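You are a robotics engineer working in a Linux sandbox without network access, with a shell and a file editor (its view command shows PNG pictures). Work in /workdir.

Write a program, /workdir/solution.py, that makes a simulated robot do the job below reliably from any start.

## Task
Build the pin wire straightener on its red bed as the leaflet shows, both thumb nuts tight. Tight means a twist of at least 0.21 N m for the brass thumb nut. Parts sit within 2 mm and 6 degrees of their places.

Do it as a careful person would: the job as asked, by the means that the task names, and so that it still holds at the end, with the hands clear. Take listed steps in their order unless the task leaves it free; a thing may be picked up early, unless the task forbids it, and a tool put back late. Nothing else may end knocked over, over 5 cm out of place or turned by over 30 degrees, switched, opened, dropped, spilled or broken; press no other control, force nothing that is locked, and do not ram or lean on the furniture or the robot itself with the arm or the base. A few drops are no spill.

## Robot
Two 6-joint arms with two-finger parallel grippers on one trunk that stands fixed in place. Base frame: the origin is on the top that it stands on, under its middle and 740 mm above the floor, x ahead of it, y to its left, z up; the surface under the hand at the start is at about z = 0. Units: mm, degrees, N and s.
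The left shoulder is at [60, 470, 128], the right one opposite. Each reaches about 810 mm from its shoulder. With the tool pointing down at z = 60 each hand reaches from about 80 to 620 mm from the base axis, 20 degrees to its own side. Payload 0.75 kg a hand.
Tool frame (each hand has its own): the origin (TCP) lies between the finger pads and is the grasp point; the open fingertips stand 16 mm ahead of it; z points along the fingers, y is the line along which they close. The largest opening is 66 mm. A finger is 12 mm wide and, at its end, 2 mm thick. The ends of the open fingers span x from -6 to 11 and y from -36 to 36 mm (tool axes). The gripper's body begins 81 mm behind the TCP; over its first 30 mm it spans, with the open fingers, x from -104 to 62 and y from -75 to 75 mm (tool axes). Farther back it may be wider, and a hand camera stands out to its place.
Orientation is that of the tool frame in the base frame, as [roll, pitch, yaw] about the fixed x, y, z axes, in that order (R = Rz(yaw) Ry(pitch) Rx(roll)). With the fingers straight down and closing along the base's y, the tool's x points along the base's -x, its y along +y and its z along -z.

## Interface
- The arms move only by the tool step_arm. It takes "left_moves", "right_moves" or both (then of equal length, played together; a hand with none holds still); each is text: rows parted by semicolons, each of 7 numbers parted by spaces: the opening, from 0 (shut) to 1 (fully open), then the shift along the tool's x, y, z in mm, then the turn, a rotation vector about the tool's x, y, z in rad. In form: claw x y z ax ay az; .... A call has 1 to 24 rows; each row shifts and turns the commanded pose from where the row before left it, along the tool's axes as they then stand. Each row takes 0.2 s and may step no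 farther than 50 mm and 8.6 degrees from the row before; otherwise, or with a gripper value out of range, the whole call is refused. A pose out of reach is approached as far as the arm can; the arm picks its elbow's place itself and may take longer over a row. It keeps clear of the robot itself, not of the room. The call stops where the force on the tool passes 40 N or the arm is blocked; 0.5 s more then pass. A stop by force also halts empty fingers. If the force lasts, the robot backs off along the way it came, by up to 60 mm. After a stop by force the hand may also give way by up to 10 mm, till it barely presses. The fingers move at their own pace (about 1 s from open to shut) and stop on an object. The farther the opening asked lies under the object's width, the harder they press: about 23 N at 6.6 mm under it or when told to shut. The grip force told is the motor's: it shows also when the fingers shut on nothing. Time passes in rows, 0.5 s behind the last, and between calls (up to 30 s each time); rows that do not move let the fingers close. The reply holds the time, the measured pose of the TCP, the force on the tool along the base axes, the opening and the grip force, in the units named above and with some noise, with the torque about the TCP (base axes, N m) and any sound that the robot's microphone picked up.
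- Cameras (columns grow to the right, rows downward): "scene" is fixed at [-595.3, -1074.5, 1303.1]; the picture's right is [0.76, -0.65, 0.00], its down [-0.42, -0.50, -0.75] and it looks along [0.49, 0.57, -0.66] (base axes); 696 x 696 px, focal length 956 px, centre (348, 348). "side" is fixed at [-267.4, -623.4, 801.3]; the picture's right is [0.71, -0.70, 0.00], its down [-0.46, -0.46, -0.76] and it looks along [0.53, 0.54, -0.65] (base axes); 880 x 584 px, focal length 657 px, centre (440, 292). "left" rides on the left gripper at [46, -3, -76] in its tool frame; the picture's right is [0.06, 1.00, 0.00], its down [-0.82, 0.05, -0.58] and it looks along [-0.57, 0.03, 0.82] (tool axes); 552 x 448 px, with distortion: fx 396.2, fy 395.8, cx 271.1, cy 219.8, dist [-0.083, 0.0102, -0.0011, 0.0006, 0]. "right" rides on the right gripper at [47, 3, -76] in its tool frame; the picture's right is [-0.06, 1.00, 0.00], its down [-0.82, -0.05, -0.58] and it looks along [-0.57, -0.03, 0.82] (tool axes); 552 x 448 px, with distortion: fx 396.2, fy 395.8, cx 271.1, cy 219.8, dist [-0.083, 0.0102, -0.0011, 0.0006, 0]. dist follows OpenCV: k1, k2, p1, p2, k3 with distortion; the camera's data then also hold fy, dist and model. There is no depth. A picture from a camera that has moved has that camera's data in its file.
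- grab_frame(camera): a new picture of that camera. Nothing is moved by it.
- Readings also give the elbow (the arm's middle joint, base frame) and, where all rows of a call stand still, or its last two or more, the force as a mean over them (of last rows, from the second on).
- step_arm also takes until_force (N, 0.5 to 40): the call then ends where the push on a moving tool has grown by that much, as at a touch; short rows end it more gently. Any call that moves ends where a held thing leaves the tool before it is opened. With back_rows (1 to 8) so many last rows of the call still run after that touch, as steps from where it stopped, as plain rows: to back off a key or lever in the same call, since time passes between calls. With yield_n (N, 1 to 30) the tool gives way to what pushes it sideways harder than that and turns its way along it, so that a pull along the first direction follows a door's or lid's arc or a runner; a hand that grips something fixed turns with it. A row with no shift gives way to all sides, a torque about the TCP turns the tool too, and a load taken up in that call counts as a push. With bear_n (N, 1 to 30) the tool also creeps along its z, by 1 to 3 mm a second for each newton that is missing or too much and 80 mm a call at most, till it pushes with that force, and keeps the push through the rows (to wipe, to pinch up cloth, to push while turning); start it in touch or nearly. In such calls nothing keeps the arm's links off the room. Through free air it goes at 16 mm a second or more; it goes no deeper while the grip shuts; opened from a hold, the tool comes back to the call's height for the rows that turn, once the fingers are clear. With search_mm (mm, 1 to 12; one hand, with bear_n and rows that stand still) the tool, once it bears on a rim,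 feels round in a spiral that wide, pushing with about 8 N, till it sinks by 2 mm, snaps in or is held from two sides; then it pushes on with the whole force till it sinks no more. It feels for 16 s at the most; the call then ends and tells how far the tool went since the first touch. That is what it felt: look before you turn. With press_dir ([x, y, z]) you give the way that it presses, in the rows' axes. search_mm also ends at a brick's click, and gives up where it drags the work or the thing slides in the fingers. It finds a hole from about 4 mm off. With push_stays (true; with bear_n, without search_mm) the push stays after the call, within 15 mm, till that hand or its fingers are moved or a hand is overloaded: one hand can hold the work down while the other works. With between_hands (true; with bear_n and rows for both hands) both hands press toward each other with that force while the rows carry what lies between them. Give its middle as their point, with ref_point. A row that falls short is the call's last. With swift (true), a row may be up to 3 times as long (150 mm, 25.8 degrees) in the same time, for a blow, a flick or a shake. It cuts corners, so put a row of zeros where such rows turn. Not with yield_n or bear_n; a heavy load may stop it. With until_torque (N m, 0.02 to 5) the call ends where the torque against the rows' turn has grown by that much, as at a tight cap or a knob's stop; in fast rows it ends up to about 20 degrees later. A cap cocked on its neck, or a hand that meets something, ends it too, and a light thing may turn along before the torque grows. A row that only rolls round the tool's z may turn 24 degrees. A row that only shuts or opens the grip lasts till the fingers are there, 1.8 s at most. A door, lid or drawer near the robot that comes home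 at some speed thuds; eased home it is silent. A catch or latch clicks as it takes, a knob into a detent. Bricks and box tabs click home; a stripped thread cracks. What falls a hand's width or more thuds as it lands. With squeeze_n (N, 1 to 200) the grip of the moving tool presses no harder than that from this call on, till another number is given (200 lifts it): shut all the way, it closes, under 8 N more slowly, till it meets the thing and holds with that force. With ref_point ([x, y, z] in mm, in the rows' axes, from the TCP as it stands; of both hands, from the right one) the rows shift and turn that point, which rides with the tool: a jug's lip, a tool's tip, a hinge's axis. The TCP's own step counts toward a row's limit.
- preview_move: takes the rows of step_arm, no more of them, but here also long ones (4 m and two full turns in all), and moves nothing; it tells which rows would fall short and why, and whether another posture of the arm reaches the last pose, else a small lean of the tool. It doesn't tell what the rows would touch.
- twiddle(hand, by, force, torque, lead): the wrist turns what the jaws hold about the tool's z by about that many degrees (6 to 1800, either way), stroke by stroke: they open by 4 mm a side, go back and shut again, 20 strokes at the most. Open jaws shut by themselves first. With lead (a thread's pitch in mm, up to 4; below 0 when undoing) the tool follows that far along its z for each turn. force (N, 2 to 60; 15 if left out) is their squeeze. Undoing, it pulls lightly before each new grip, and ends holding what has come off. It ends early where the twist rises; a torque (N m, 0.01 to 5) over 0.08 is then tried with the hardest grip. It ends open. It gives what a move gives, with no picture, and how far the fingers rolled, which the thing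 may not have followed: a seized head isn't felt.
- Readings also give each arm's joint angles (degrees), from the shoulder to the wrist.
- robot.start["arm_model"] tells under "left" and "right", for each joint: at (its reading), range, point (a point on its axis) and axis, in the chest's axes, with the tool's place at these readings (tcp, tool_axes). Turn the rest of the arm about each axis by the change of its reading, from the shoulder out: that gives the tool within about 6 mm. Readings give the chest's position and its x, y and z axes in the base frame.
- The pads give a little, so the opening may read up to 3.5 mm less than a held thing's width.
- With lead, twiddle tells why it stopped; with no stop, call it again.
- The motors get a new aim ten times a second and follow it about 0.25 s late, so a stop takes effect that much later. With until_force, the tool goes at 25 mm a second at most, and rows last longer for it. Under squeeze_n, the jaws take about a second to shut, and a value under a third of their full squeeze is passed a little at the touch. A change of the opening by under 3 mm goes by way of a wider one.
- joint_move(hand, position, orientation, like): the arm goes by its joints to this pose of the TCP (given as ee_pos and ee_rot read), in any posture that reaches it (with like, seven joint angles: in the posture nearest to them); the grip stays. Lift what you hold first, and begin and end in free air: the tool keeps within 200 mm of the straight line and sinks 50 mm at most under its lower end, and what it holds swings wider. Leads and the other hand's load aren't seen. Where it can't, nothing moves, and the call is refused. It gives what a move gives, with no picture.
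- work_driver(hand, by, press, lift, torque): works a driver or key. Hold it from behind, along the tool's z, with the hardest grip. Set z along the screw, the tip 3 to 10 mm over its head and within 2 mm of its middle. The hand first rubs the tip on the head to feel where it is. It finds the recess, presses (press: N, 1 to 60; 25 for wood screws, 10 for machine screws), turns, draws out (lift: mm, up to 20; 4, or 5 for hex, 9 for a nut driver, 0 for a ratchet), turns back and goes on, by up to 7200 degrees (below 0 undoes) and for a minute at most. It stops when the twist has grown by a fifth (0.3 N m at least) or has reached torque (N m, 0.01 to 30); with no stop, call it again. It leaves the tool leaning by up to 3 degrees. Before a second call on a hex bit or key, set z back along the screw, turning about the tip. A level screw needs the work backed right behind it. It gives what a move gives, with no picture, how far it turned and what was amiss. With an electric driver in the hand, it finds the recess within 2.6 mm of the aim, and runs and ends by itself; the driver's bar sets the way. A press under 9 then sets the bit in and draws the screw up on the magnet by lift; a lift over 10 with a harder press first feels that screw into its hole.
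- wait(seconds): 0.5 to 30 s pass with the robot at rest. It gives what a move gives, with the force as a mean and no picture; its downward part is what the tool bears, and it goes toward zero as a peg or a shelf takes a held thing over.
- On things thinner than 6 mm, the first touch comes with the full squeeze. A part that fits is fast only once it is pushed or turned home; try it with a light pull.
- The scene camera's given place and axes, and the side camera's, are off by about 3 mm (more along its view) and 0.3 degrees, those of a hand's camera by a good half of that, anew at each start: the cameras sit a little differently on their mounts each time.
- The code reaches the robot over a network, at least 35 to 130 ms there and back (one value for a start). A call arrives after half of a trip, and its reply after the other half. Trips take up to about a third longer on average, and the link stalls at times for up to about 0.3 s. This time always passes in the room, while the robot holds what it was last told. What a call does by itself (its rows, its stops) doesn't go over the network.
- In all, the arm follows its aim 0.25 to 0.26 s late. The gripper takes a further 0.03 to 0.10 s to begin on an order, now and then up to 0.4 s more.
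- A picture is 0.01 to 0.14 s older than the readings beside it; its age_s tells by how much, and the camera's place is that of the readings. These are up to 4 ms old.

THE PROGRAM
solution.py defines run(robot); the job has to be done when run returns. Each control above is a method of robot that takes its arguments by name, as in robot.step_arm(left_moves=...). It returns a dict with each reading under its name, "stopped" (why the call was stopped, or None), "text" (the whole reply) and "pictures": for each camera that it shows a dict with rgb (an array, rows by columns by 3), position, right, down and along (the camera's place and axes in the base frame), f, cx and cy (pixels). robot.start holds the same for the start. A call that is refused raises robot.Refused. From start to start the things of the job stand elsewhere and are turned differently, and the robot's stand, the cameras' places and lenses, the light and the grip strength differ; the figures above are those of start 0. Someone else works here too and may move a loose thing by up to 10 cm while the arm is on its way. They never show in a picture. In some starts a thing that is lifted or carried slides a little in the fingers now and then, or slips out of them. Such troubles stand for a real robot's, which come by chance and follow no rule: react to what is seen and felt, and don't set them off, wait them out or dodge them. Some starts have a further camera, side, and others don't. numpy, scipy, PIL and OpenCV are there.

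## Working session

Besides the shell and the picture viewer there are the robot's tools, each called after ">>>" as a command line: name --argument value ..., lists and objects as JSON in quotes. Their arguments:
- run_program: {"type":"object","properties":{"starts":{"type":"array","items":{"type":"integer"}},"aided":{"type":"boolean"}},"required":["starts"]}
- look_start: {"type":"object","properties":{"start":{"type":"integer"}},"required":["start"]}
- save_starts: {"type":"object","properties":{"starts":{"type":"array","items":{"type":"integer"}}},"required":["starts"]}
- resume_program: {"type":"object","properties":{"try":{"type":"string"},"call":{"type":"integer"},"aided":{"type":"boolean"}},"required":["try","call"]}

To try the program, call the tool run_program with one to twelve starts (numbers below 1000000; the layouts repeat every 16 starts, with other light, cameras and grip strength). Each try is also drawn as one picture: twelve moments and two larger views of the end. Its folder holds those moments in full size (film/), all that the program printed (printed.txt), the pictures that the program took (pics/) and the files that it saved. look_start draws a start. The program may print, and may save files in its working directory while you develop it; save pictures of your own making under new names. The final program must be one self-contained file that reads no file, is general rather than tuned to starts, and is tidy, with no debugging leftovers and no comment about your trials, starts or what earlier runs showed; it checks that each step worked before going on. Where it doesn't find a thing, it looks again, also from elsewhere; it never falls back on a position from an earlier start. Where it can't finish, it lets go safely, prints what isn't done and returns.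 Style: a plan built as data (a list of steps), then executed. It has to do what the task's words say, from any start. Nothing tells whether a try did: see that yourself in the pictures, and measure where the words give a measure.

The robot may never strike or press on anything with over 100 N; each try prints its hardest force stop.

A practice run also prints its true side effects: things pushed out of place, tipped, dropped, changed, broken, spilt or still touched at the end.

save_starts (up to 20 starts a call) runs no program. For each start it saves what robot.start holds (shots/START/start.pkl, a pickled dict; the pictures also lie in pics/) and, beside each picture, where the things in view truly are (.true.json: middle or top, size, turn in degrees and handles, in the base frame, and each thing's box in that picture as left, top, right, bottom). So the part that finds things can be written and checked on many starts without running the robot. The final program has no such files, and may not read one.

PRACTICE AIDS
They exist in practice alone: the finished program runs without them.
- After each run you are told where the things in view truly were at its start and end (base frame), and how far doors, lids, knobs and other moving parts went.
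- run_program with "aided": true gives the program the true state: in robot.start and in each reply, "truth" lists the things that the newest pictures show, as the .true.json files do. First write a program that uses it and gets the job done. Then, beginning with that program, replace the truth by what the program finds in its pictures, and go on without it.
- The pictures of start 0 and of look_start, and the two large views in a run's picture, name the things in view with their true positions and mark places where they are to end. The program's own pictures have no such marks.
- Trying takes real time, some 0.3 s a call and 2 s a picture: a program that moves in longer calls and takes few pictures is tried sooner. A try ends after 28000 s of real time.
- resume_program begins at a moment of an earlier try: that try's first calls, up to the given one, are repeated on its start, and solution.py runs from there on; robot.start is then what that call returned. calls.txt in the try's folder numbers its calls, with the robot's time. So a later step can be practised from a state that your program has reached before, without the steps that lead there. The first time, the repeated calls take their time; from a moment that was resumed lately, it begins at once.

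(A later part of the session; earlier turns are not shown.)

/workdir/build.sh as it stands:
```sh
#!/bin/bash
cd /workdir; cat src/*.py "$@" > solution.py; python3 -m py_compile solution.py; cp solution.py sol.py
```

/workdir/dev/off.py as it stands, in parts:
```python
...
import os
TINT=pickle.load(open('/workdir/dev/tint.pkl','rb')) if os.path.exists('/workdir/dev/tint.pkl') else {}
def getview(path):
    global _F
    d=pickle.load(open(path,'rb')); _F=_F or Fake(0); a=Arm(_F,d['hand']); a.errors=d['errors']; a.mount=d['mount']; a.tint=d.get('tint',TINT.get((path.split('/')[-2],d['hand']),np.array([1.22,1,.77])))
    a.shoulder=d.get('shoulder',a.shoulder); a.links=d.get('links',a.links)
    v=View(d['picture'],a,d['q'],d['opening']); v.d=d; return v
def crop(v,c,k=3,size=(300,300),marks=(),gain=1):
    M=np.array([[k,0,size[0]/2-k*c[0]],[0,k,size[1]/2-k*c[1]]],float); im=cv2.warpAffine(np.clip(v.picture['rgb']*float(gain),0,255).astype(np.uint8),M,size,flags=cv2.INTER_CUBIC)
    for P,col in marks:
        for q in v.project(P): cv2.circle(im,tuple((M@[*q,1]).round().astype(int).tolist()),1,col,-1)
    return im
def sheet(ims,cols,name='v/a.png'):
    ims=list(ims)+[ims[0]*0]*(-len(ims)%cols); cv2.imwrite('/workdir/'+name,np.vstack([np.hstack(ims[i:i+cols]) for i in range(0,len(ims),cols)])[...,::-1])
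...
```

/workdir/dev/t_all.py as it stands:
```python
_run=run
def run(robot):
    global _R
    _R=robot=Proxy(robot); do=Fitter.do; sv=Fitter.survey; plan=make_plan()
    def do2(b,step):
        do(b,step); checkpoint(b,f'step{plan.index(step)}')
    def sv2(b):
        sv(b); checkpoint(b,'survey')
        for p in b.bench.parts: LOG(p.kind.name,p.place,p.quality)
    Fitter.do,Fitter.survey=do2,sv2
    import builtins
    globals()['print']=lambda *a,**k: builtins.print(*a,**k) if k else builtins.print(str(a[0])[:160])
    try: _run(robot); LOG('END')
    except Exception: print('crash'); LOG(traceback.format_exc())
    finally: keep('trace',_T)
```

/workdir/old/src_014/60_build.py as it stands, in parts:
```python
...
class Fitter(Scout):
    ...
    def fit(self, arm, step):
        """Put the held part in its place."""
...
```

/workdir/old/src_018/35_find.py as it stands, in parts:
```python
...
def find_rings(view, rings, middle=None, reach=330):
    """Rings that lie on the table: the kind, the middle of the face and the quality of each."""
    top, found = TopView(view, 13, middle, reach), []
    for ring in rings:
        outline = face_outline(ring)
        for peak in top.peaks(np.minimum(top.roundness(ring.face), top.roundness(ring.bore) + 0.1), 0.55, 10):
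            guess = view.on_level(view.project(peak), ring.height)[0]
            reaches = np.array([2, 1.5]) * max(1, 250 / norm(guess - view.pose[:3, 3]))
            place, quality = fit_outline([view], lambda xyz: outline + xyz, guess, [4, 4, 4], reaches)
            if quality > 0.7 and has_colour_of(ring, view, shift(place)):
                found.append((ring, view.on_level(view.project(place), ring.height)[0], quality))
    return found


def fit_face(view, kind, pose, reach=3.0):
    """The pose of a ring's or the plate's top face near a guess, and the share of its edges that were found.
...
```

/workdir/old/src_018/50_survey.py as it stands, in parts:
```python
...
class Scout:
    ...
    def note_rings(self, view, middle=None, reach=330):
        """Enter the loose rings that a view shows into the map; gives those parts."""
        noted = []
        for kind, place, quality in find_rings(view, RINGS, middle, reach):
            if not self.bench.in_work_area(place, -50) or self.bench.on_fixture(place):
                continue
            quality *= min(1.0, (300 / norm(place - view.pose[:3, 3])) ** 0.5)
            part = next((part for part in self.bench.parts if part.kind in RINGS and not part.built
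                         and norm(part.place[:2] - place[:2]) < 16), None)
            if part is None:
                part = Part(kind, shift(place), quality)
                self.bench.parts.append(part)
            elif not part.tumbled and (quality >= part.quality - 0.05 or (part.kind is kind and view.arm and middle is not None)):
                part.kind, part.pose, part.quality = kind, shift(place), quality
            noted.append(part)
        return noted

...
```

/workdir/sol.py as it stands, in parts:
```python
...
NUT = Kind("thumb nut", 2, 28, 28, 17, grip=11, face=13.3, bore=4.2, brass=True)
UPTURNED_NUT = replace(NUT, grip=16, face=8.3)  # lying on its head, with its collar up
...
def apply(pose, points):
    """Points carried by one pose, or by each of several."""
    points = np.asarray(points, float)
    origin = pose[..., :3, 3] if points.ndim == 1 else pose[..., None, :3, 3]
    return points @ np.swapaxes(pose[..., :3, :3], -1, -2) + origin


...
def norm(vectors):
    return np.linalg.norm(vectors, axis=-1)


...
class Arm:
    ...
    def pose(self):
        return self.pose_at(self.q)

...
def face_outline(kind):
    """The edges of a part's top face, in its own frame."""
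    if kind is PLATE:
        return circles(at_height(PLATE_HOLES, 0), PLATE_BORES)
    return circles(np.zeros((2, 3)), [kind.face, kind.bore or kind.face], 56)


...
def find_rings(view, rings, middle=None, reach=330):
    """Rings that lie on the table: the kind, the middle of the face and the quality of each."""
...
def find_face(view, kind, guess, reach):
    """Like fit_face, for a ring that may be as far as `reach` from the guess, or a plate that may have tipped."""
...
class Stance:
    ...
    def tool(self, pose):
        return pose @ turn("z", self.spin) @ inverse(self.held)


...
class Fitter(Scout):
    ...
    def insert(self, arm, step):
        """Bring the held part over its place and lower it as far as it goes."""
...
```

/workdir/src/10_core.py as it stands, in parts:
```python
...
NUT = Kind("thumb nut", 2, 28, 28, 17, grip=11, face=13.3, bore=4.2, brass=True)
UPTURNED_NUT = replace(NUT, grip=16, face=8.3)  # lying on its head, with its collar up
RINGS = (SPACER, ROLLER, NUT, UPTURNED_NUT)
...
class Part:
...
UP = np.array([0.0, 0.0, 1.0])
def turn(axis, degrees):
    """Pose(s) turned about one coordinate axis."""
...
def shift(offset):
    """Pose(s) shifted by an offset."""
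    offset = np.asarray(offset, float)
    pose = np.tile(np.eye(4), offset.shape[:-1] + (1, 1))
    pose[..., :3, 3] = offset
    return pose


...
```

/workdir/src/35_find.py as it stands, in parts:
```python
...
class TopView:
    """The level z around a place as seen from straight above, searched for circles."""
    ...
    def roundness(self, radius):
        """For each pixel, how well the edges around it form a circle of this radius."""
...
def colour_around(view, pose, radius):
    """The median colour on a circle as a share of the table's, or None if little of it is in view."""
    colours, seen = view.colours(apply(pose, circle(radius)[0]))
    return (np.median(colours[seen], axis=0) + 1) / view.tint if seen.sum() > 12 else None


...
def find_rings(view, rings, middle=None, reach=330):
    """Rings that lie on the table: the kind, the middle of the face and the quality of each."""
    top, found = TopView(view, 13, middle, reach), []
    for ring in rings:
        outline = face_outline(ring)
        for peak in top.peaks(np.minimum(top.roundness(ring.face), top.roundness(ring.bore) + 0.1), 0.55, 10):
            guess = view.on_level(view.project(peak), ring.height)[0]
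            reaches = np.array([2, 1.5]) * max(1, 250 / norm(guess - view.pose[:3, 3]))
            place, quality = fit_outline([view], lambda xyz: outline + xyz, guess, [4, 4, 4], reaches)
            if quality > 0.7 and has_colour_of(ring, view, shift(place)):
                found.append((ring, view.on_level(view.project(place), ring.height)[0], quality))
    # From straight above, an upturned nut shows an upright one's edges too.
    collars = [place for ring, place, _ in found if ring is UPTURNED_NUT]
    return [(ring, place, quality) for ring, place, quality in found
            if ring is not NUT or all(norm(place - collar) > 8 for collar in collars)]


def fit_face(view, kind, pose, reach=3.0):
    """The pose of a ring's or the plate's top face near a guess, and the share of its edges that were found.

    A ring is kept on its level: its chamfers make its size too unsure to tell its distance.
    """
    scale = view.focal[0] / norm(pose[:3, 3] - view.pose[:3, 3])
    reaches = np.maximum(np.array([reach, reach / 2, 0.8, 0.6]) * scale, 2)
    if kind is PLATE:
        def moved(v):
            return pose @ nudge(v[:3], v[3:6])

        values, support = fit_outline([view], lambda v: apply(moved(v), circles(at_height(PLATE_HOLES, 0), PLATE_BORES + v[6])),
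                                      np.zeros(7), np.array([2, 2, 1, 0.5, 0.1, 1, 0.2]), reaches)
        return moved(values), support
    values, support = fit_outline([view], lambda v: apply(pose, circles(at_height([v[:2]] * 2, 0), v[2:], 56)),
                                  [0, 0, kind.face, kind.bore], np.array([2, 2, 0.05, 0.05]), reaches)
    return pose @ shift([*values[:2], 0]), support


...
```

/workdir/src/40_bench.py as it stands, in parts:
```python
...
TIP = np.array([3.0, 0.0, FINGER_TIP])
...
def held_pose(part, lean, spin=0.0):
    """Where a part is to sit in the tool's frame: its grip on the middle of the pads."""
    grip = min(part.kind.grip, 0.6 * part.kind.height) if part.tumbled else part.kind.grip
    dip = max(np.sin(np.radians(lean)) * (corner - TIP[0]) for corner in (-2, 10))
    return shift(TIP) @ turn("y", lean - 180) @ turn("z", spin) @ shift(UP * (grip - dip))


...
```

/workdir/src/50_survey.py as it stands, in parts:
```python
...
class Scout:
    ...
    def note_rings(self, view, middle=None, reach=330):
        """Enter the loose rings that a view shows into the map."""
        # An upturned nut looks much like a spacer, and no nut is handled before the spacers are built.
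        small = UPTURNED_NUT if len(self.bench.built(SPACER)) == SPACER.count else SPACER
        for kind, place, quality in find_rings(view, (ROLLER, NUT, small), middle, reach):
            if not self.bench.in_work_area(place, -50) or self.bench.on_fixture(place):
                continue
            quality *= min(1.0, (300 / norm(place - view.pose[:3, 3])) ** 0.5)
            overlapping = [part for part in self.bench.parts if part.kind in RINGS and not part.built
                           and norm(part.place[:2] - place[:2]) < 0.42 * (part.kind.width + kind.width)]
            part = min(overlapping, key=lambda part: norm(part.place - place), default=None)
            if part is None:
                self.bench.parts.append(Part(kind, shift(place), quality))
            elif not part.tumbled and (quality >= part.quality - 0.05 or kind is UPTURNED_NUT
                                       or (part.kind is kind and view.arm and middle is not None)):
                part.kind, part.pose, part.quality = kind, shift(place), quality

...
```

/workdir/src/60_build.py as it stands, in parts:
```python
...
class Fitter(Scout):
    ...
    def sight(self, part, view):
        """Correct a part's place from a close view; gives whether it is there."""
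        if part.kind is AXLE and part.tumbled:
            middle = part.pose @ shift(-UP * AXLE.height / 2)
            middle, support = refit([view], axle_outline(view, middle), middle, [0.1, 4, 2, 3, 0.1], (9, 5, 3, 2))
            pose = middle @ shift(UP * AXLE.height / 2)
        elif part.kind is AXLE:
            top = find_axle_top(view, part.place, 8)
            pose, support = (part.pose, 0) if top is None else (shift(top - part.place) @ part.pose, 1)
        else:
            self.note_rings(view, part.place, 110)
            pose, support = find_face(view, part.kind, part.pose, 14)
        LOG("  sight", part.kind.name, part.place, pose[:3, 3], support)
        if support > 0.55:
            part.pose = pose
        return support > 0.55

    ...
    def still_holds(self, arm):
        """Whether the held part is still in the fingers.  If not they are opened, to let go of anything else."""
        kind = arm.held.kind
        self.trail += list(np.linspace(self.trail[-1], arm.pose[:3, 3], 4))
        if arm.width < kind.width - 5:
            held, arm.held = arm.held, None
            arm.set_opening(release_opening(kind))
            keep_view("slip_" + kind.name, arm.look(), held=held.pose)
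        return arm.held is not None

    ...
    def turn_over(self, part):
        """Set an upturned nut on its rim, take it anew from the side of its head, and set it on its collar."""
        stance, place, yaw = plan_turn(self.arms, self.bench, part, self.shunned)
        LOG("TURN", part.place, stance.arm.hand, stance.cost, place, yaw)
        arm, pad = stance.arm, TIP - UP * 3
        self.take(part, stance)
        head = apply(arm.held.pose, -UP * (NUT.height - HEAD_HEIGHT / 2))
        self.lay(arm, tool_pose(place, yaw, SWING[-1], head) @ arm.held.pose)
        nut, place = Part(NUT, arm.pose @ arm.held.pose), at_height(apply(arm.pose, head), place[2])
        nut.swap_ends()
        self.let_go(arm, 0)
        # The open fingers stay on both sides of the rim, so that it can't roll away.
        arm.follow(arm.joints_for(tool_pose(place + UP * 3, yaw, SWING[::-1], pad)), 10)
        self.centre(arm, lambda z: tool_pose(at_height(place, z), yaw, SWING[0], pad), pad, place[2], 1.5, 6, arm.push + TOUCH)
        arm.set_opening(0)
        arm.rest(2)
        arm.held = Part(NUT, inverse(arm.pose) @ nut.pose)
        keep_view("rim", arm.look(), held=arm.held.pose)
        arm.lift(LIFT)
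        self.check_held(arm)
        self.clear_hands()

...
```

```bash
cd /workdir/runs; for k in 96 98 101 109; do echo == $k; grep -E "TROUBLE|STEP|TURN|tumbled!|grip |check|SOUND|partial|END|Error|line |^thumb|sight" 019_start$k/out.txt | cut -c1-140 | tail -32; done
```

```text
== 96
[73 97]   partial 24.0 [ 352.85 -277.42    0.63] 4
[77 123]   partial 60.0 [ 305.05 -134.68 -152.13] 3
[83 144]   partial 60.0 [327.55 291.67   0.92] 4
[93 163] TURN [232.16 216.88  17.  ] left 5.32 [180. 180.  14.] -127.5
[98 178]   sight thumb nut [232.16 216.88  17.  ] [232.19 216.09  17.  ] 0.79
[107 188]   grip True 26.5 33.3 [ 0.2  -0.39  2.29]
[147 246] TURN [402.25 198.51  17.  ] left 9.14 [460. 320.  14.] 39.45
[150 251]   sight thumb nut [402.25 198.51  17.  ] [401.99 198.97  17.  ] 0.67
[164 265]   grip True 26.1 33.1 [0.42 0.35 1.28]
[204 316] STEP put the thumb nut at (0, -98) on the bed [ 176.32 -262.48   17.  ] 9.29 ('right', 0, 60, 60) None
[208 324]   sight thumb nut [ 176.81 -262.85   17.  ] [ 176.87 -262.78   17.  ] 0.85
[218 334]   grip True 26.7 33.1 [-1.02 -0.59  1.31]
[246 362]   check [0.06 0.12 0.  ] 0.66
[246 362] TURN [540. 220.  17.] left 6.1 [400. 160.  14.] -102.35
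[250 371]   sight thumb nut [540.81 219.82  17.  ] [540.85 219.9   17.  ] 0.98
[260 381]   grip True 26.0 32.7 [-0.24 -0.58  0.55]
[263 384] DEVTROUBLE there is no clear way
[278 403] STEP put the thumb nut at (0, 98) on the bed [400. 300.  17.] 9.27 ('left', 0, 330, 300) None
[281 407]   sight thumb nut [400.72 300.22  17.  ] [400.85 300.35  17.  ] 0.9
[291 418]   grip True 26.6 32.8 [ 1.52 -1.15  1.74]
[318 443]   check [-0.2   0.15  0.  ] 0.92
[319 447] END
== 98
[73 90]   partial 60.0 [375.57 333.47   0.  ] 3
[73 90]   partial 24.0 [ 395.62 -231.23    0.09] 5
[83 142]   partial 60.0 [375.41 337.76   0.34] 3
[86 148] TURN [283.49 388.81  17.  ] left 5.26 [240. 340.  14.] -125.86
[89 154]   sight thumb nut [283.72 388.21  17.  ] [283.76 388.73  17.  ] 0.85
[98 163]   grip True 26.3 20.7 [ 0.15  0.18 -0.07]
[136 211] STEP put the thumb nut at (0, -98) on the bed [ 94.31 -91.87  17.  ] 11.47 ('right', 0, 82, 60) None
[140 220]   sight thumb nut [ 94.31 -91.87  17.  ] [ 89.03 -93.21  17.  ] 0.88
[149 228]   grip True 26.4 21.0 [-2.1  -0.61  0.27]
[153 234]     SOUND heard: thud ['heard']
[153 234] TROUBLE the arm was stopped in row 10 (right hand): the held thing left the tool; the commanded pose is now the measured one
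  File "solution.py", line 2092, in run
  File "solution.py", line 1893, in put
  File "solution.py", line 1817, in insert
  File "solution.py", line 1188, in travel
  File "solution.py", line 1243, in swing
  File "solution.py", line 2093, in run
    except Trouble as e: LOG('TROUBLE',e); b.do(step)
  File "solution.py", line 1964, in do
  File "solution.py", line 1853, in clear_hands
  File "solution.py", line 1640, in still_holds
IndexError: list index out of range
== 101
[102 174]   grip True 26.4 32.5 [-0.6  -1.13  0.7 ]
[151 244]   tumbled! [392.62 256.3    9.44] [-0.2  -0.08  0.98] 0.53 3
[157 254]   tumbled! [229.77 321.33   9.79] [-0.2  -0.44  0.87] 0.47 3
[163 264]   tumbled! [218.83  37.69  17.13] [-0.06  0.01  1.  ] 0.79 3
[163 264] TURN [218.83  37.69  17.13] right 6.8 [200. -20.  14.] 132.73
[167 275]   sight thumb nut [218.83  37.69  17.13] [218.91  39.07  17.13] 0.96
[179 286]   grip True 26.3 33.3 [ 0.67 -0.52  1.1 ]
[219 335] STEP put the thumb nut at (0, -98) on the bed [180.  80.  17.] 12.07 ('left', 9, 285, 300) None
[223 346]   sight thumb nut [179.24  77.7   17.  ] [179.26  77.76  17.  ] 1.0
[233 356]   grip True 26.3 33.0 [ 0.05 -0.04  0.38]
[252 373]   check [0.01 0.03 0.  ] 0.87
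[252 373] TURN [528.3  -74.38  17.  ] right 6.64 [ 540. -200.   14.] 119.35
[256 383]   sight thumb nut [527.94 -72.96  17.  ] [527.95 -73.07  17.  ] 0.79
[265 391]   grip True 26.4 32.7 [0.73 0.49 0.6 ]
[313 459]   tumbled! [446.55  80.95   9.68] [-0.24 -0.16  0.96] 0.55 3
[319 469]   tumbled! [ 540.34 -120.68   16.83] [-0.11 -0.04  0.99] 0.84 3
[319 469] TURN [ 540.34 -120.68   16.83] right 13.26 [ 540. -240.   14.] 115.6
[322 474]   sight thumb nut [ 540.34 -120.68   16.83] [ 540.56 -119.46   16.91] 0.86
[332 484]   grip True 0.2 26.4 [-2.07 -0.5  -1.98]
[336 488] TROUBLE the fingers did not close well on the thumb nut
[336 488] TURN [ 540.56 -119.46   16.91] right 13.15 [ 540. -240.   14.] 115.6
[339 490]   sight thumb nut [ 540.56 -119.46   16.91] [ 539.52 -107.35   16.99] 0.87
[349 500]   grip True 0.0 26.2 [ 0.3  -0.11 -1.24]
[353 504] TROUBLE the fingers did not close well on the thumb nut
[353 504] TURN [ 539.52 -107.35   16.99] right 29.36 [ 540. -200.   14.] 119.35
[358 518]   sight thumb nut [ 539.52 -107.35   16.99] [538.83 -95.85  17.03] 0.95
[372 531]   grip True 26.8 33.5 [-2.2   1.67  1.36]
[414 579] STEP put the thumb nut at (0, 98) on the bed [480. -80.  17.] 24.62 ('left', 40, 292, 352) None
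[418 591]   sight thumb nut [480.25 -82.68  17.  ] [480.23 -82.67  17.  ] 0.96
[427 600]   grip True 26.7 33.2 [ 0.37 -0.92 -1.01]
[455 627]   check [ 0.15 -0.17  0.  ] 0.98
[456 630] END
== 109
[73 84]   partial 24.0 [399.32 -75.17   0.76] 5
[109 193]   partial 60.0 [371.47 577.69   0.16] 3
[112 198] TURN [415.41 285.98  17.  ] left 5.46 [240. 380.  14.] 63.45
[115 206]   sight thumb nut [415.41 285.98  17.  ] [415.41 285.98  17.  ] 0.0
[115 206] DEVTROUBLE the thumb nut is not where it was
[119 217] STEP put the thumb nut at (0, -98) on the bed [218.31 218.16  17.  ] 9.28 ('left', 0, 300, 307) None
[123 225]   sight thumb nut [218.06 217.47  17.  ] [218.12 217.54  17.  ] 0.94
[133 234]   grip True 26.5 22.1 [-0.23  0.18  1.02]
[152 251]   check [0.41 0.13 0.  ] 0.89
[152 251] TURN [411.26 347.33  17.  ] left 5.48 [240. 380.  14.] 63.45
[155 256]   sight thumb nut [411.58 346.58  17.  ] [411.65 347.01  17.  ] 0.85
[166 266]   grip True 27.2 22.0 [-0.28  1.33  0.86]
[207 321] TURN [440.59 457.89  17.  ] left 8.77 [240. 380.  14.] 63.45
[210 328]   sight thumb nut [440.59 457.89  17.  ] [440.45 458.11  17.  ] 0.38
[210 328] TROUBLE the thumb nut is not where it was
[213 336] TURN [441.1  459.46  17.  ] left 8.79 [240. 380.  14.] 63.45
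[216 344]   sight thumb nut [441.1  459.46  17.  ] [440.69 459.24  17.  ] 0.39
[216 344] TROUBLE the thumb nut is not where it was
[219 352] TURN [440.74 458.28  17.  ] left 11.99 [240. 380.  14.] 63.45
[222 357]   sight thumb nut [441.6  459.15  17.  ] [441.64 459.16  17.  ] 0.91
[233 366]   grip True 26.5 21.6 [ 0.82  0.87 -0.92]
[260 399] TROUBLE the thumb nut slipped out of the fingers
[263 404] STEP put the thumb nut at (0, 98) on the bed [231.04 362.29  17.  ] 9.27 ('left', 0, 330, 330) None
[266 408]   sight thumb nut [231.55 362.43  17.  ] [231.58 362.48  17.  ] 0.94
[275 416]   grip True 26.5 21.8 [ 0.25 -0.55  0.29]
[296 434]   check [-0.02  0.12  0.  ] 0.96
[297 436] END
```

```bash
cd /tmp/w; cat > v.py <<'E'
import sys; sys.path.insert(0,'/workdir/dev')
from off import *
ims=[]
for run,tags,a,b in (('96',('rim',),0,999),('98',('rim',),0,999),('101',('rim','miss'),0,999),('109',('rim','slip'),0,999),('109',('look',),110,120),('109',('look',),208,225)):
  for f in sorted(glob.glob(f'/workdir/runs/019_start{run}/view_*')):
    n=int(f.split('/')[-1][5:9]); tag=f.split('/')[-1][10:-4]
    if a<=n<=b and tag.startswith(tags):
        v=getview(f); d=v.d; P=d['part'] if 'part' in d else v.tool@d['held']
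        im=crop(v,[276,150],1.0,(250,250),[(apply(P,face_outline(UPTURNED_NUT if tag[0] in 'lm' else NUT)[0][::5]),(0,255,0))],gain=1.3); cv2.putText(im,f'{run} {n} {tag}',(3,14),0,0.5,(255,255,0),1); ims.append(im)
sheet(ims,6)
E
python3 v.py; cd /workdir/runs; grep -A28 "^\[233 " 019_start109/out.txt | cut -c1-130 | tail -27; grep -B3 DEVTR 019_start96/out.txt
```

```text
[236 369]   swing left [235.18 370.    72.73] 2 -0.0 25.0
[239 378]    sink [-0.03  0.38 29.04] [-0.9, -1.3, 0.7]
[240 378]    sink [ 0.37  0.81 21.39] [0.5, -0.4, 0.7]
[241 379]    sink [ 0.3  -0.37 13.33] [-0.8, 0.4, 0.9]
[242 380]    sink [-0.26  0.52  7.74] [0.4, -0.2, 1.1]
[243 381]    sink [0.54 0.15 2.6 ] [0.2, 0.5, 1.6]
[244 382]    sink [-0.3  -1.09  0.35] [0.6, 0.4, 0.7]
[245 382]    sink [-0.47 -0.09 11.47] [-0.1, -0.7, 0.6]
[246 383]    sink [-0.18 -0.22  9.16] [0.3, -0.7, 1.6]
[247 384]    sink [0.79 0.44 7.41] [0.4, -0.5, 0.5]
[248 384]    sink [0.3  0.44 6.55] [-2.7, 0.4, 13.4]
[251 390]    centre 2.08 1.73 -0.2
[252 391]    centre 0.95 -0.67 1.0
[257 396]     > step_arm {} :: stopped in row 7 (left hand): the held thing left the tool; the commanded pose is now the measured 
[260 399] TROUBLE the thumb nut slipped out of the fingers
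[260 399]   swing left [241.77 365.   235.  ] 0 0.0 25.0
[263 404]  search left [241.77 365.   235.  ] 50.6 []
[263 404] STEP put the thumb nut at (0, 98) on the bed [231.04 362.29  17.  ] 9.27 ('left', 0, 330, 330) None
[263 404]   swing left [233.64 360.79  77.5 ] 0 0.0 25.0
[266 408]   sight thumb nut [231.55 362.43  17.  ] [231.58 362.48  17.  ] 0.94
[267 410]    centre 2.47 10.09 1.4
[268 411]    centre 0.98 5.67 1.6
[269 412]    centre 0.22 1.56 1.2
[270 412]    sink [-0.54  0.79 11.08] [0.3, 0.6, 2.5]
[271 413]    sink [ 0.57 -0.46  5.12] [0.3, -0.7, 1.4]
[272 414]    sink [-0.43 -0.36  1.83] [-0.6, 0.4, 0.6]
[273 415]    sink [-0.25 -0.59  0.23] [0.8, -0.9, 1.8]
[260 381]   grip True 26.0 32.7 [-0.24 -0.58  0.55]
[262 382]   in hand [-0.21  0.27  0.  ] 1.0
[263 384]   swing left [401.28 167.12  71.91] 4 -33.0 -8.0
[263 384] DEVTROUBLE there is no clear way
```

View /workdir/v/a.png

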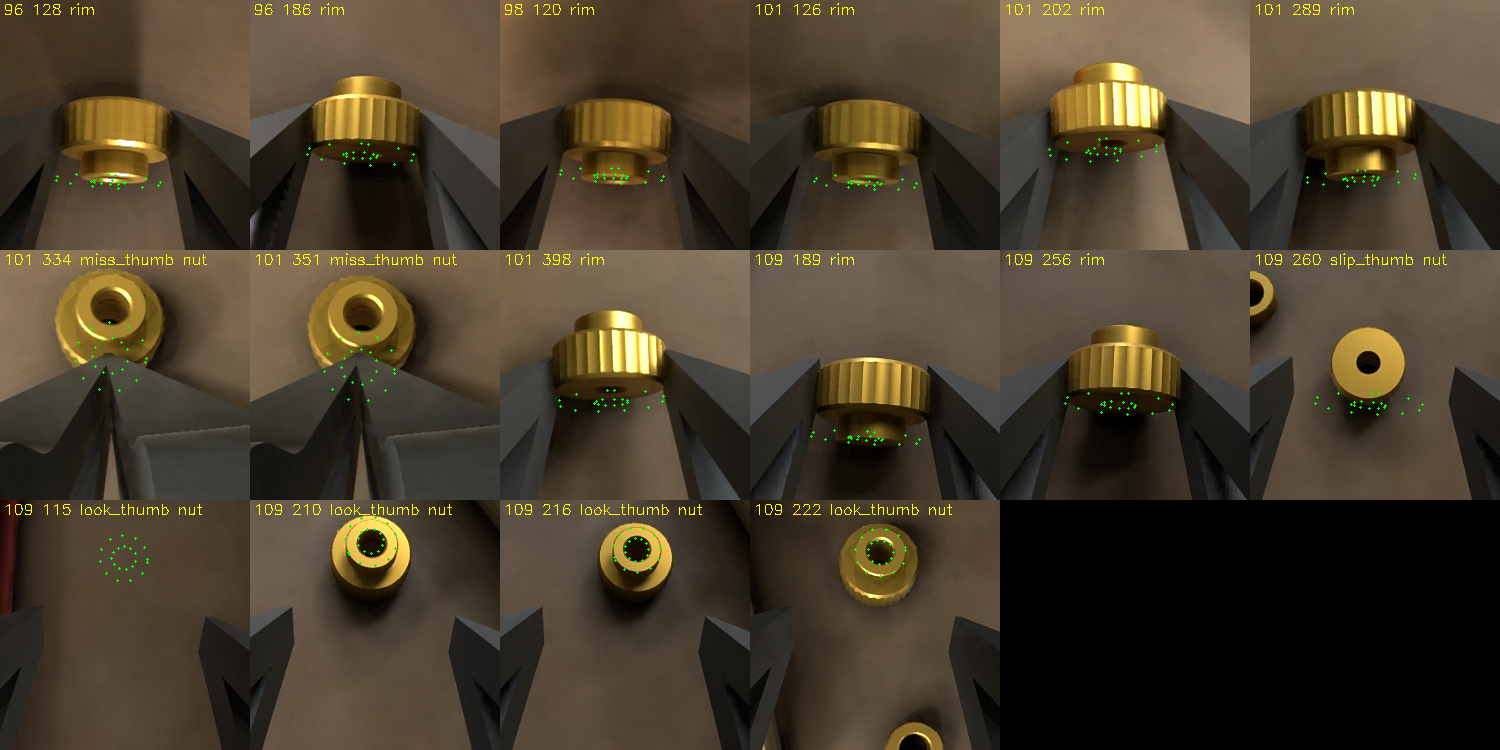

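```bash
cd /tmp/w; cat > u.py <<'E'
import sys; sys.path.insert(0,'/workdir/dev')
from off import *
import re
V=[]
for run,ns in (('96',(150,)),('101',(167,322,339,358)),('109',(210,216,222))):
    for n in ns: V.append(getview(glob.glob(f'/workdir/runs/019_start{run}/view_{n:04d}_look*')[0]))
U=[getview(f) for f in sorted(glob.glob('/workdir/runs/01[69]_*/view_*look_thumb*'))]
U=[v for v in U if all(norm(v.q-w.q)>1e-6 for w in V)]
for face,bore in ((8.3,4.2),(8.0,4.45),(8.1,4.5),(7.9,4.5),(8.0,4.6)):
    k=replace(NUT,face=face,bore=bore)
    print(face,bore,np.array([find_face(v,k,v.d['part'],14)[1] for v in V]),[len(find_rings(v,[k],v.d['part'][:3,3],60)) for v in V],'upright',max(find_face(v,k,v.d['part'],14)[1] for v in U).round(2),sum(len(find_rings(v,[k],v.d['part'][:3,3],30)) for v in U))
for face,bore in ((13.3,4.2),(13.3,4.45),(13.1,4.45),(13.5,4.45)):
    k=replace(NUT,face=face,bore=bore); print(face,bore,np.sort([find_face(v,k,v.d['part'],14)[1] for v in U])[:12])
E
python3 u.py
```

```text
8.3 4.2 [0.68 0.95 0.86 0.87 0.95 0.38 0.39 0.91] [0, 1, 1, 1, 1, 0, 0, 1] upright 0.52 0
8.0 4.45 [0.81 0.83 0.78 0.79 0.91 0.62 0.65 0.92] [0, 1, 1, 1, 1, 0, 0, 1] upright 0.54 0
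8.1 4.5 [0.9  0.91 0.88 0.89 0.96 0.66 0.63 0.95] [0, 1, 1, 1, 1, 0, 0, 1] upright 0.53 0
7.9 4.5 [0.87 0.68 0.65 0.7  0.84 0.67 0.7  0.79] [0, 1, 1, 1, 1, 0, 0, 1] upright 0.54 0
8.0 4.6 [0.96 0.73 0.79 0.93 0.85 0.77 0.8  0.87] [0, 1, 1, 1, 1, 0, 0, 1] upright 0.5 0
13.3 4.2 [0.   0.   0.74 0.79 0.79 0.8  0.82 0.84 0.85 0.85 0.86 0.86]
13.3 4.45 [0.   0.   0.71 0.78 0.8  0.82 0.84 0.85 0.85 0.86 0.86 0.86]
13.1 4.45 [0.   0.   0.73 0.86 0.87 0.88 0.88 0.88 0.88 0.88 0.88 0.89]
13.5 4.45 [0.   0.   0.58 0.59 0.63 0.67 0.69 0.71 0.71 0.71 0.72 0.72]
```

```bash
cd /workdir && python3 - <<'E'
import sys; sys.path.insert(0,'/workdir/dev'); from sub import sub
sub('src/10_core.py',("grip=16, face=8.3)","grip=16, face=8.05, bore=4.55)"))
sub('src/35_find.py',(("    # From straight above, an upturned","def fit_face("),"    return found\n\n\n"))
sub('src/50_survey.py',("""(quality >= part.quality - 0.05 or kind is UPTURNED_NUT
                                       or (part.kind""","(quality >= part.quality - 0.05 or (part.kind"))
sub('src/40_bench.py',("""    return shift(TIP) @ turn("y", lean - 180) @ turn("z", spin) @ shift(UP * (grip - dip))
""","""    # Slanting fingertips that only came as far as a ring's axis would squeeze it out.
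    past = 5 * np.sin(np.radians(lean)) * (part.kind in RINGS)
    return shift(TIP) @ turn("y", lean - 180) @ shift([-past, 0, grip - dip]) @ turn("z", spin)
"""))
sub('src/60_build.py',("""            pose, support = find_face(view, part.kind, part.pose, 14)
""","""            kinds = (NUT, UPTURNED_NUT) if part.kind.name == NUT.name else (part.kind,)
            pose, support, part.kind = max(((*find_face(view, kind, part.pose, 14), kind) for kind in kinds), key=lambda fit: fit[1])
"""),
("TIP - UP * 3\n","TIP - UP * 5.5\n"),
("""        kind = arm.held.kind
        self.trail += list(np.linspace(self.trail[-1], arm.pose[:3, 3], 4))
""","""        kind, here = arm.held.kind, arm.pose[:3, 3]
        self.trail += list(np.linspace(self.trail[-1] if self.trail else here, here, 4))
"""))
s=open('/workdir/dev/t_nut.py').read().replace("TIP - UP * 3\n","TIP - UP * 5.5\n"); open('/workdir/dev/t_nut.py','w').write(s)
E
./build.sh dev/harness.py dev/t_nut.py; cd /tmp/w; cat > u.py <<'E'
import sys; sys.path.insert(0,'/workdir/dev')
from off import *
V=[]
for run,ns in (('96',(150,)),('101',(167,322,339,358)),('109',(210,216,222))):
    for n in ns: V.append(getview(glob.glob(f'/workdir/runs/019_start{run}/view_{n:04d}_look*')[0]))
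V+=[getview(f) for f in sorted(glob.glob('/workdir/runs/018_start88/view_*look_thumb*'))]
for k in (NUT,UPTURNED_NUT): print(np.array([find_face(v,k,v.d['part'],14)[1] for v in V]))
for v in V[:8]:
    top=TopView(v,13,v.d['part'][:3,3],30); print(top.roundness(8.05).max().round(2),top.roundness(4.55).max().round(2),colour_around(v,v.d['part'],6.3),len(find_rings(v,[UPTURNED_NUT],v.d['part'][:3,3],60)))
print(held_pose(Part(NUT,shift([0,0,17])),-40), held_pose(Part(NUT,shift([0,0,17])),40))
E
python3 u.py
```

```text
[0.39 0.53 0.5  0.51 0.56 0.34 0.32 0.47 0.88 0.94 0.69 0.85]
[0.94 0.84 0.89 0.92 0.95 0.69 0.71 0.93 0.48 0.48 0.86 0.48]
0.75 0.99 [111.4  106.62  56.26] 0
0.79 0.91 [117.91 113.61  59.38] 1
0.83 0.87 [99.66 95.89 47.74] 1
0.81 0.84 [97.31 93.   46.06] 1
0.83 0.9 [110.88 107.12  55.59] 1
0.67 0.97 [166.1  161.75  95.5 ] 0
0.65 0.97 [139.92 136.25  75.14] 0
0.82 0.88 [91.4  87.97 42.57] 1
[[-0.77  0.    0.64  5.54]
 [ 0.    1.    0.    0.  ]
 [-0.64  0.   -0.77  8.47]
 [ 0.    0.    0.    1.  ]] [[-0.77  0.   -0.64  1.28]
 [ 0.    1.    0.    0.  ]
 [ 0.64  0.   -0.77  9.45]
 [ 0.    0.    0.    1.  ]]
```

>>> run_program --starts '[97,99,100,103]' --aided true

```text
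start 97: the program ran to its end; ended at 582 s after 397 calls; force stops 0; side effects: none; picture: runs/020_start97/film.png
truly, at the start (base frame, mm): roller axle middle [330.0, 324.0, 34.0], turned -90.0 degrees; brass spacer middle [271.0, 144.0, 5.0], turned -109.0 degrees; grooved roller middle [101.0, -238.0, 9.0], turned 156.0 degrees; roller axle middle [330.0, 282.0, 34.0], turned -90.0 degrees; brass spacer middle [422.0, 221.0, 5.0], turned -99.0 degrees; grooved roller middle [378.0, -128.0, 9.0], turned -108.0 degrees; roller axle middle [330.0, 240.0, 34.0], turned -90.0 degrees; brass spacer middle [521.0, 268.0, 5.0], turned 171.0 degrees; grooved roller middle [156.0, -25.0, 9.0], turned -124.0 degrees; roller axle middle [330.0, 198.0, 34.0], turned -90.0 degrees; brass spacer middle [192.0, 63.0, 5.0], turned 156.0 degrees; grooved roller middle [207.0, -452.0, 9.0], turned 40.0 degrees; roller axle middle [330.0, 156.0, 34.0], turned -90.0 degrees; brass spacer middle [217.0, 170.0, 5.0], turned -12.0 degrees; grooved roller middle [163.0, -156.0, 9.0], turned 146.0 degrees; black bridge plate middle [350.0, -330.0, 21.0], turned -90.0 degrees
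truly, at the end (base frame, mm): roller axle middle [330.0, 324.0, 34.0], turned -90.0 degrees; brass spacer middle [271.0, 144.0, 5.0], turned -109.0 degrees; grooved roller middle [101.0, -238.0, 9.0], turned 156.0 degrees; roller axle middle [330.0, 282.0, 34.0], turned -90.0 degrees; brass spacer middle [422.0, 221.0, 5.0], turned -99.0 degrees; grooved roller middle [378.0, -128.0, 9.0], turned -108.0 degrees; roller axle middle [330.0, 240.0, 34.0], turned -90.0 degrees; brass spacer middle [521.0, 268.0, 5.0], turned 171.0 degrees; grooved roller middle [156.0, -25.0, 9.0], turned -124.0 degrees; roller axle middle [330.0, 198.0, 34.0], turned -90.0 degrees; brass spacer middle [192.0, 63.0, 5.0], turned 156.0 degrees; grooved roller middle [207.0, -452.0, 9.0], turned 40.0 degrees; roller axle middle [330.0, 156.0, 34.0], turned -90.0 degrees; brass spacer middle [217.0, 170.0, 5.0], turned -12.0 degrees; grooved roller middle [163.0, -156.0, 9.0], turned 146.0 degrees; black bridge plate middle [350.0, -330.0, 21.0], turned -90.0 degrees

start 99: the program ran to its end; ended at 544 s after 393 calls; force stops 0; side effects: none; picture: runs/020_start99/film.png
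truly, at the start (base frame, mm): roller axle middle [380.0, 324.0, 34.0], turned -90.0 degrees; brass spacer middle [410.0, -46.0, 5.0], turned 67.0 degrees; grooved roller middle [247.0, -90.0, 9.0], turned 65.0 degrees; roller axle middle [380.0, 282.0, 34.0], turned -90.0 degrees; brass spacer middle [323.0, 200.0, 5.0], turned -126.0 degrees; grooved roller middle [129.0, -172.0, 9.0], turned -170.0 degrees; roller axle middle [380.0, 240.0, 34.0], turned -90.0 degrees; brass spacer middle [238.0, 303.0, 5.0], turned 29.0 degrees; grooved roller middle [421.0, -102.0, 9.0], turned 57.0 degrees; roller axle middle [380.0, 198.0, 34.0], turned -90.0 degrees; brass spacer middle [263.0, 53.0, 5.0], turned -25.0 degrees; grooved roller middle [541.0, -357.0, 9.0], turned -178.0 degrees; roller axle middle [380.0, 156.0, 34.0], turned -90.0 degrees; brass spacer middle [103.0, 225.0, 5.0], turned -165.0 degrees; grooved roller middle [62.0, -295.0, 9.0], turned -96.0 degrees; black bridge plate middle [400.0, -330.0, 21.0], turned -90.0 degrees
truly, at the end (base frame, mm): roller axle middle [380.0, 324.0, 34.0], turned -90.0 degrees; brass spacer middle [410.0, -46.0, 5.0], turned 67.0 degrees; grooved roller middle [247.0, -90.0, 9.0], turned 65.0 degrees; roller axle middle [380.0, 282.0, 34.0], turned -90.0 degrees; brass spacer middle [323.0, 200.0, 5.0], turned -126.0 degrees; grooved roller middle [129.0, -172.0, 9.0], turned -170.0 degrees; roller axle middle [380.0, 240.0, 34.0], turned -90.0 degrees; brass spacer middle [238.0, 303.0, 5.0], turned 29.0 degrees; grooved roller middle [421.0, -102.0, 9.0], turned 57.0 degrees; roller axle middle [380.0, 198.0, 34.0], turned -90.0 degrees; brass spacer middle [263.0, 53.0, 5.0], turned -25.0 degrees; grooved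 roller middle [541.0, -357.0, 9.0], turned -178.0 degrees; roller axle middle [380.0, 156.0, 34.0], turned -90.0 degrees; brass spacer middle [103.0, 225.0, 5.0], turned -165.0 degrees; grooved roller middle [62.0, -295.0, 9.0], turned -96.0 degrees; black bridge plate middle [400.0, -330.0, 21.0], turned -90.0 degrees

start 100: the program ran to its end; ended at 367 s after 260 calls; force stops 0; side effects: none; picture: runs/020_start100/film.png
truly, at the start (base frame, mm): roller axle middle [380.0, 374.0, 34.0], turned -90.0 degrees; brass spacer middle [262.0, 135.0, 5.0], turned 112.0 degrees; grooved roller middle [336.0, -408.0, 9.0], turned -85.0 degrees; roller axle middle [380.0, 332.0, 34.0], turned -90.0 degrees; brass spacer middle [115.0, 186.0, 5.0], turned -49.0 degrees; grooved roller middle [241.0, -200.0, 9.0], turned -64.0 degrees; roller axle middle [380.0, 290.0, 34.0], turned -90.0 degrees; brass spacer middle [226.0, 221.0, 5.0], turned -137.0 degrees; grooved roller middle [112.0, -78.0, 9.0], turned -153.0 degrees; roller axle middle [380.0, 248.0, 34.0], turned -90.0 degrees; brass spacer middle [337.0, 230.0, 5.0], turned 16.0 degrees; grooved roller middle [249.0, 25.0, 9.0], turned 130.0 degrees; roller axle middle [380.0, 206.0, 34.0], turned -90.0 degrees; brass spacer middle [306.0, 291.0, 5.0], turned -134.0 degrees; grooved roller middle [314.0, -173.0, 9.0], turned 2.0 degrees; black bridge plate middle [400.0, -280.0, 21.0], turned -90.0 degrees
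truly, at the end (base frame, mm): roller axle middle [380.0, 374.0, 34.0], turned -90.0 degrees; brass spacer middle [262.0, 135.0, 5.0], turned 112.0 degrees; grooved roller middle [336.0, -408.0, 9.0], turned -85.0 degrees; roller axle middle [380.0, 332.0, 34.0], turned -90.0 degrees; brass spacer middle [115.0, 186.0, 5.0], turned -49.0 degrees; grooved roller middle [241.0, -200.0, 9.0], turned -64.0 degrees; roller axle middle [380.0, 290.0, 34.0], turned -90.0 degrees; brass spacer middle [226.0, 221.0, 5.0], turned -137.0 degrees; grooved roller middle [112.0, -78.0, 9.0], turned -153.0 degrees; roller axle middle [380.0, 248.0, 34.0], turned -90.0 degrees; brass spacer middle [337.0, 230.0, 5.0], turned 16.0 degrees; grooved roller middle [249.0, 25.0, 9.0], turned 130.0 degrees; roller axle middle [380.0, 206.0, 34.0], turned -90.0 degrees; brass spacer middle [306.0, 291.0, 5.0], turned -134.0 degrees; grooved roller middle [314.0, -173.0, 9.0], turned 2.0 degrees; black bridge plate middle [400.0, -280.0, 21.0], turned -90.0 degrees

start 103: the program ran to its end; ended at 735 s after 515 calls; force stops 0; side effects: none; picture: runs/020_start103/film.png
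truly, at the start (base frame, mm): roller axle middle [330.0, 324.0, 34.0], turned -90.0 degrees; brass spacer middle [398.0, 63.0, 5.0], turned -50.0 degrees; grooved roller middle [412.0, -36.0, 9.0], turned -88.0 degrees; roller axle middle [330.0, 282.0, 34.0], turned -90.0 degrees; brass spacer middle [107.0, 208.0, 5.0], turned -130.0 degrees; grooved roller middle [33.0, -98.0, 9.0], turned 163.0 degrees; roller axle middle [330.0, 240.0, 34.0], turned -90.0 degrees; brass spacer middle [171.0, -104.0, 5.0], turned 59.0 degrees; grooved roller middle [235.0, -273.0, 9.0], turned 117.0 degrees; roller axle middle [330.0, 198.0, 34.0], turned -90.0 degrees; brass spacer middle [272.0, 385.0, 5.0], turned -5.0 degrees; grooved roller middle [389.0, -108.0, 9.0], turned -36.0 degrees; roller axle middle [330.0, 156.0, 34.0], turned -90.0 degrees; brass spacer middle [187.0, -156.0, 5.0], turned -29.0 degrees; grooved roller middle [193.0, -402.0, 9.0], turned -137.0 degrees; black bridge plate middle [350.0, -330.0, 21.0], turned -90.0 degrees
truly, at the end (base frame, mm): roller axle middle [330.0, 324.0, 34.0], turned -90.0 degrees; brass spacer middle [398.0, 63.0, 5.0], turned -50.0 degrees; grooved roller middle [412.0, -36.0, 9.0], turned -88.0 degrees; roller axle middle [330.0, 282.0, 34.0], turned -90.0 degrees; brass spacer middle [107.0, 208.0, 5.0], turned -130.0 degrees; grooved roller middle [33.0, -98.0, 9.0], turned 163.0 degrees; roller axle middle [330.0, 240.0, 34.0], turned -90.0 degrees; brass spacer middle [171.0, -104.0, 5.0], turned 59.0 degrees; grooved roller middle [235.0, -273.0, 9.0], turned 117.0 degrees; roller axle middle [330.0, 198.0, 34.0], turned -90.0 degrees; brass spacer middle [272.0, 385.0, 5.0], turned -5.0 degrees; grooved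 roller middle [389.0, -108.0, 9.0], turned -36.0 degrees; roller axle middle [330.0, 156.0, 34.0], turned -90.0 degrees; brass spacer middle [187.0, -156.0, 5.0], turned -29.0 degrees; grooved roller middle [193.0, -402.0, 9.0], turned -137.0 degrees; black bridge plate middle [350.0, -330.0, 21.0], turned -90.0 degrees
```

```bash
cd /workdir/runs; for k in 97 99 100 103; do echo == $k; grep -E "TROUBLE|STEP|TURN|tumbled!|check|SOUND|END|Error|line |^thumb|sight" 020_start$k/out.txt | cut -c1-110 | tail -26; done
```

```text
== 97
[102 174] TURN [ 225.63 -107.38   17.  ] right 15.05 [ 220. -220.   14.] 117.4
[107 188]   sight thumb nut [ 225.81 -108.07   17.  ] [ 226.08 -107.84   17.  ] 0.88
[156 250] TURN [ 440.76 -379.85   17.  ] right 8.85 [ 220. -360.   14.] -55.48
[160 259]   sight thumb nut [ 441.29 -379.27   17.  ] [ 441.33 -379.36   17.  ] 0.84
[210 321] STEP put the thumb nut at (0, -98) on the bed [381.15  -6.72  17.  ] 12.09 ('right', 9, 52, 60) None
[214 330]   sight thumb nut [381.93  -5.76  17.  ] [381.86  -5.88  17.  ] 0.92
[247 363]   check [-0.22 -0.11  0.  ] 0.91
[247 363] TURN [ 500. -360.   17.] right 5.69 [ 220. -360.   14.] -55.48
[251 373]   sight thumb nut [ 500.19 -359.14   17.  ] [ 500.4  -358.66   17.  ] 0.9
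[305 449] TURN [ 498.42 -358.15   17.  ] right 9.05 [ 220. -360.   14.] -55.48
[308 455]   sight thumb nut [ 499.14 -358.88   17.  ] [ 499.19 -359.08   17.  ] 0.87
[358 518] STEP put the thumb nut at (0, 98) on the bed [ 500. -360.   17.] 17.73 ('right', -24, 285, 217) None
[362 531]   sight thumb nut [ 499.86 -359.34   17.  ] [ 499.85 -359.33   17.  ] 0.89
[395 573]   check [0.24 0.19 0.  ] 0.83
[397 582] END
== 99
[105 179] TURN [200.24  30.58  17.  ] left 5.93 [200. 100.  14.] -129.28
[108 187]   sight thumb nut [200.77  29.5   17.  ] [200.84  29.57  17.  ] 0.91
[157 249] TURN [159.62 -20.43  17.  ] right 9.39 [ 200. -140.   14.] 127.01
[161 260]   sight thumb nut [161.24 -22.41  17.  ] [161.26 -22.43  17.  ] 0.93
[212 322] TURN [402.79 -44.47  17.  ] right 19.03 [ 200. -200.   14.] 122.58
[216 331]   sight thumb nut [407.86 -45.39  17.  ] [407.33 -45.15  17.  ] 0.42
[216 331] TROUBLE the thumb nut is not where it was
[216 331] STEP put the thumb nut at (0, -98) on the bed [240.   0.  17.] 9.4 ('right', 0, 67, 52) None
[219 338]   sight thumb nut [240.   0.  17.] [241.17   0.8   17.  ] 0.88
[250 367]   check [0.24 0.39 0.  ] 0.88
[250 367] TURN [249.36 215.65  17.  ] left 5.26 [200. 180.  14.] -124.24
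[254 376]   sight thumb nut [249.36 215.65  17.  ] [250.02 215.72  17.  ] 0.87
[301 434] TURN [160.36  38.67  17.  ] left 9.24 [220. 100.  14.] -126.62
[305 443]   sight thumb nut [160.36  38.67  17.  ] [160.2   38.83  17.  ] 0.79
[358 506] STEP put the thumb nut at (0, 98) on the bed [180. -20.  17.] 10.18 ('left', 0, 285, 300) None
[361 511]   sight thumb nut [181.74 -20.24  17.  ] [181.76 -20.22  17.  ] 0.98
[392 540]   check [0.23 0.17 0.  ] 0.9
[393 544] END
== 100
[83 139] TURN [175.86 -44.99  17.  ] left 6.16 [160. 240.  14.] -6.49
[86 147]   sight thumb nut [175.13 -45.65  17.  ] [175.14 -45.67  17.  ] 1.0
[135 206] STEP put the thumb nut at (0, -98) on the bed [ 120.69 -304.79   17.  ] 10.22 ('right', 0, 67, 52) N
[140 217]   sight thumb nut [ 127.11 -314.32   17.  ] [ 127.13 -314.3    17.  ] 0.9
[166 244]   check [ 0.2  -0.04  0.  ] 0.74
[166 244] TURN [213.65 215.74  17.  ] left 5.24 [160. 240.  14.] -6.49
[170 253]   sight thumb nut [213.65 215.74  17.  ] [213.66 215.77  17.  ] 0.04
[170 253] DEVTROUBLE the thumb nut is not where it was
[173 259] STEP put the thumb nut at (0, 98) on the bed [159.82  60.78  17.  ] 9.25 ('left', 0, 285, 307) None
[176 263]   sight thumb nut [159.82  60.78  17.  ] [159.78  60.92  17.  ] 0.97
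[176 263] TROUBLE what was taken for a thumb nut lies otherwise or is something else
[176 263] TURN [159.78  60.92  17.  ] left 9.18 [200. 160.  14.] -125.69
[179 269]   sight thumb nut [159.78  60.92  17.  ] [159.82  60.31  17.  ] 0.75
[230 332] STEP put the thumb nut at (0, 98) on the bed [140.  20.  17.] 9.28 ('left', 0, 277, 307) None
[233 338]   sight thumb nut [141.29  19.84  17.  ] [141.34  19.86  17.  ] 1.0
[259 363]   check [-0.08  0.13  0.  ] 0.9
[260 366] END
== 103
[213 318] STEP put the thumb nut at (0, -98) on the bed [120.  60.  17.] 10.69 ('right', 0, 82, 52) None
[216 324]   sight thumb nut [120.  60.  17.] [118.78  60.71  17.  ] 0.88
[229 339] TROUBLE the arm was stopped in row 9 (right hand): the held thing left the tool; the commanded pose 
[241 356]   tumbled! [ 183.18 -105.16   12.88] [-0.2  -0.15  0.97] 0.43 3
[247 366]   tumbled! [ 198.29 -154.89   12.01] [-0.32  0.18  0.93] 0.45 3
[253 376]   tumbled! [408.05  62.33  11.24] [-0.59 -0.52  0.62] 0.58 3
[259 387]   tumbled! [177.73  50.69  17.27] [-0.01 -0.04  1.  ] 0.85 3
[259 387] TURN [177.73  50.69  17.27] left 6.15 [180. 220.  14.] -124.33
[263 396]   sight thumb nut [177.73  50.69  17.27] [178.07  50.18  17.25] 0.82
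[310 455] STEP put the thumb nut at (0, -98) on the bed [140.  60.  17.] 10.94 ('right', 0, 82, 52) None
[315 467]   sight thumb nut [140.  60.  17.] [139.89  60.57  17.  ] 0.78
[343 495]   check [-0.05 -0.22  0.  ] 0.92
[343 495] TURN [218.84 167.27  17.  ] left 5.35 [160. 160.  14.] -162.1
[347 504]   sight thumb nut [218.28 167.77  17.  ] [218.46 168.09  17.  ] 0.88
[402 576]   tumbled! [120.15  39.51  16.75] [ 0.12 -0.46  0.88] 0.46 3
[409 590]   tumbled! [117.58 206.38   9.67] [-0.25 -0.16  0.96] 0.47 3
[415 602]   tumbled! [ 181.91 -102.81   12.19] [-0.36  0.24  0.9 ] 0.65 3
[415 602] TURN [ 181.91 -102.81   12.19] right 15.98 [ 140. -180.   14.] -15.44
[419 612]   sight thumb nut [ 181.91 -102.81   12.19] [ 182.38 -103.89   12.66] 0.32
[419 612] TROUBLE the thumb nut is not where it was
[425 623] TURN [120.5   39.86  17.  ] left 9.23 [160. 160.  14.] -162.1
[429 633]   sight thumb nut [120.5   39.86  17.  ] [120.81  40.03  17.  ] 0.83
[477 693] STEP put the thumb nut at (0, 98) on the bed [120.  40.  17.] 9.3 ('left', 0, 277, 300) None
[480 699]   sight thumb nut [118.23  41.08  17.  ] [118.23  41.1   17.  ] 1.0
[514 732]   check [ 0.01 -0.04  0.  ] 0.88
[515 735] END
```

```bash
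cd /workdir && ./build.sh dev/harness.py dev/t_all.py && cp -r src old/src_021
```

```text
(no output)
```

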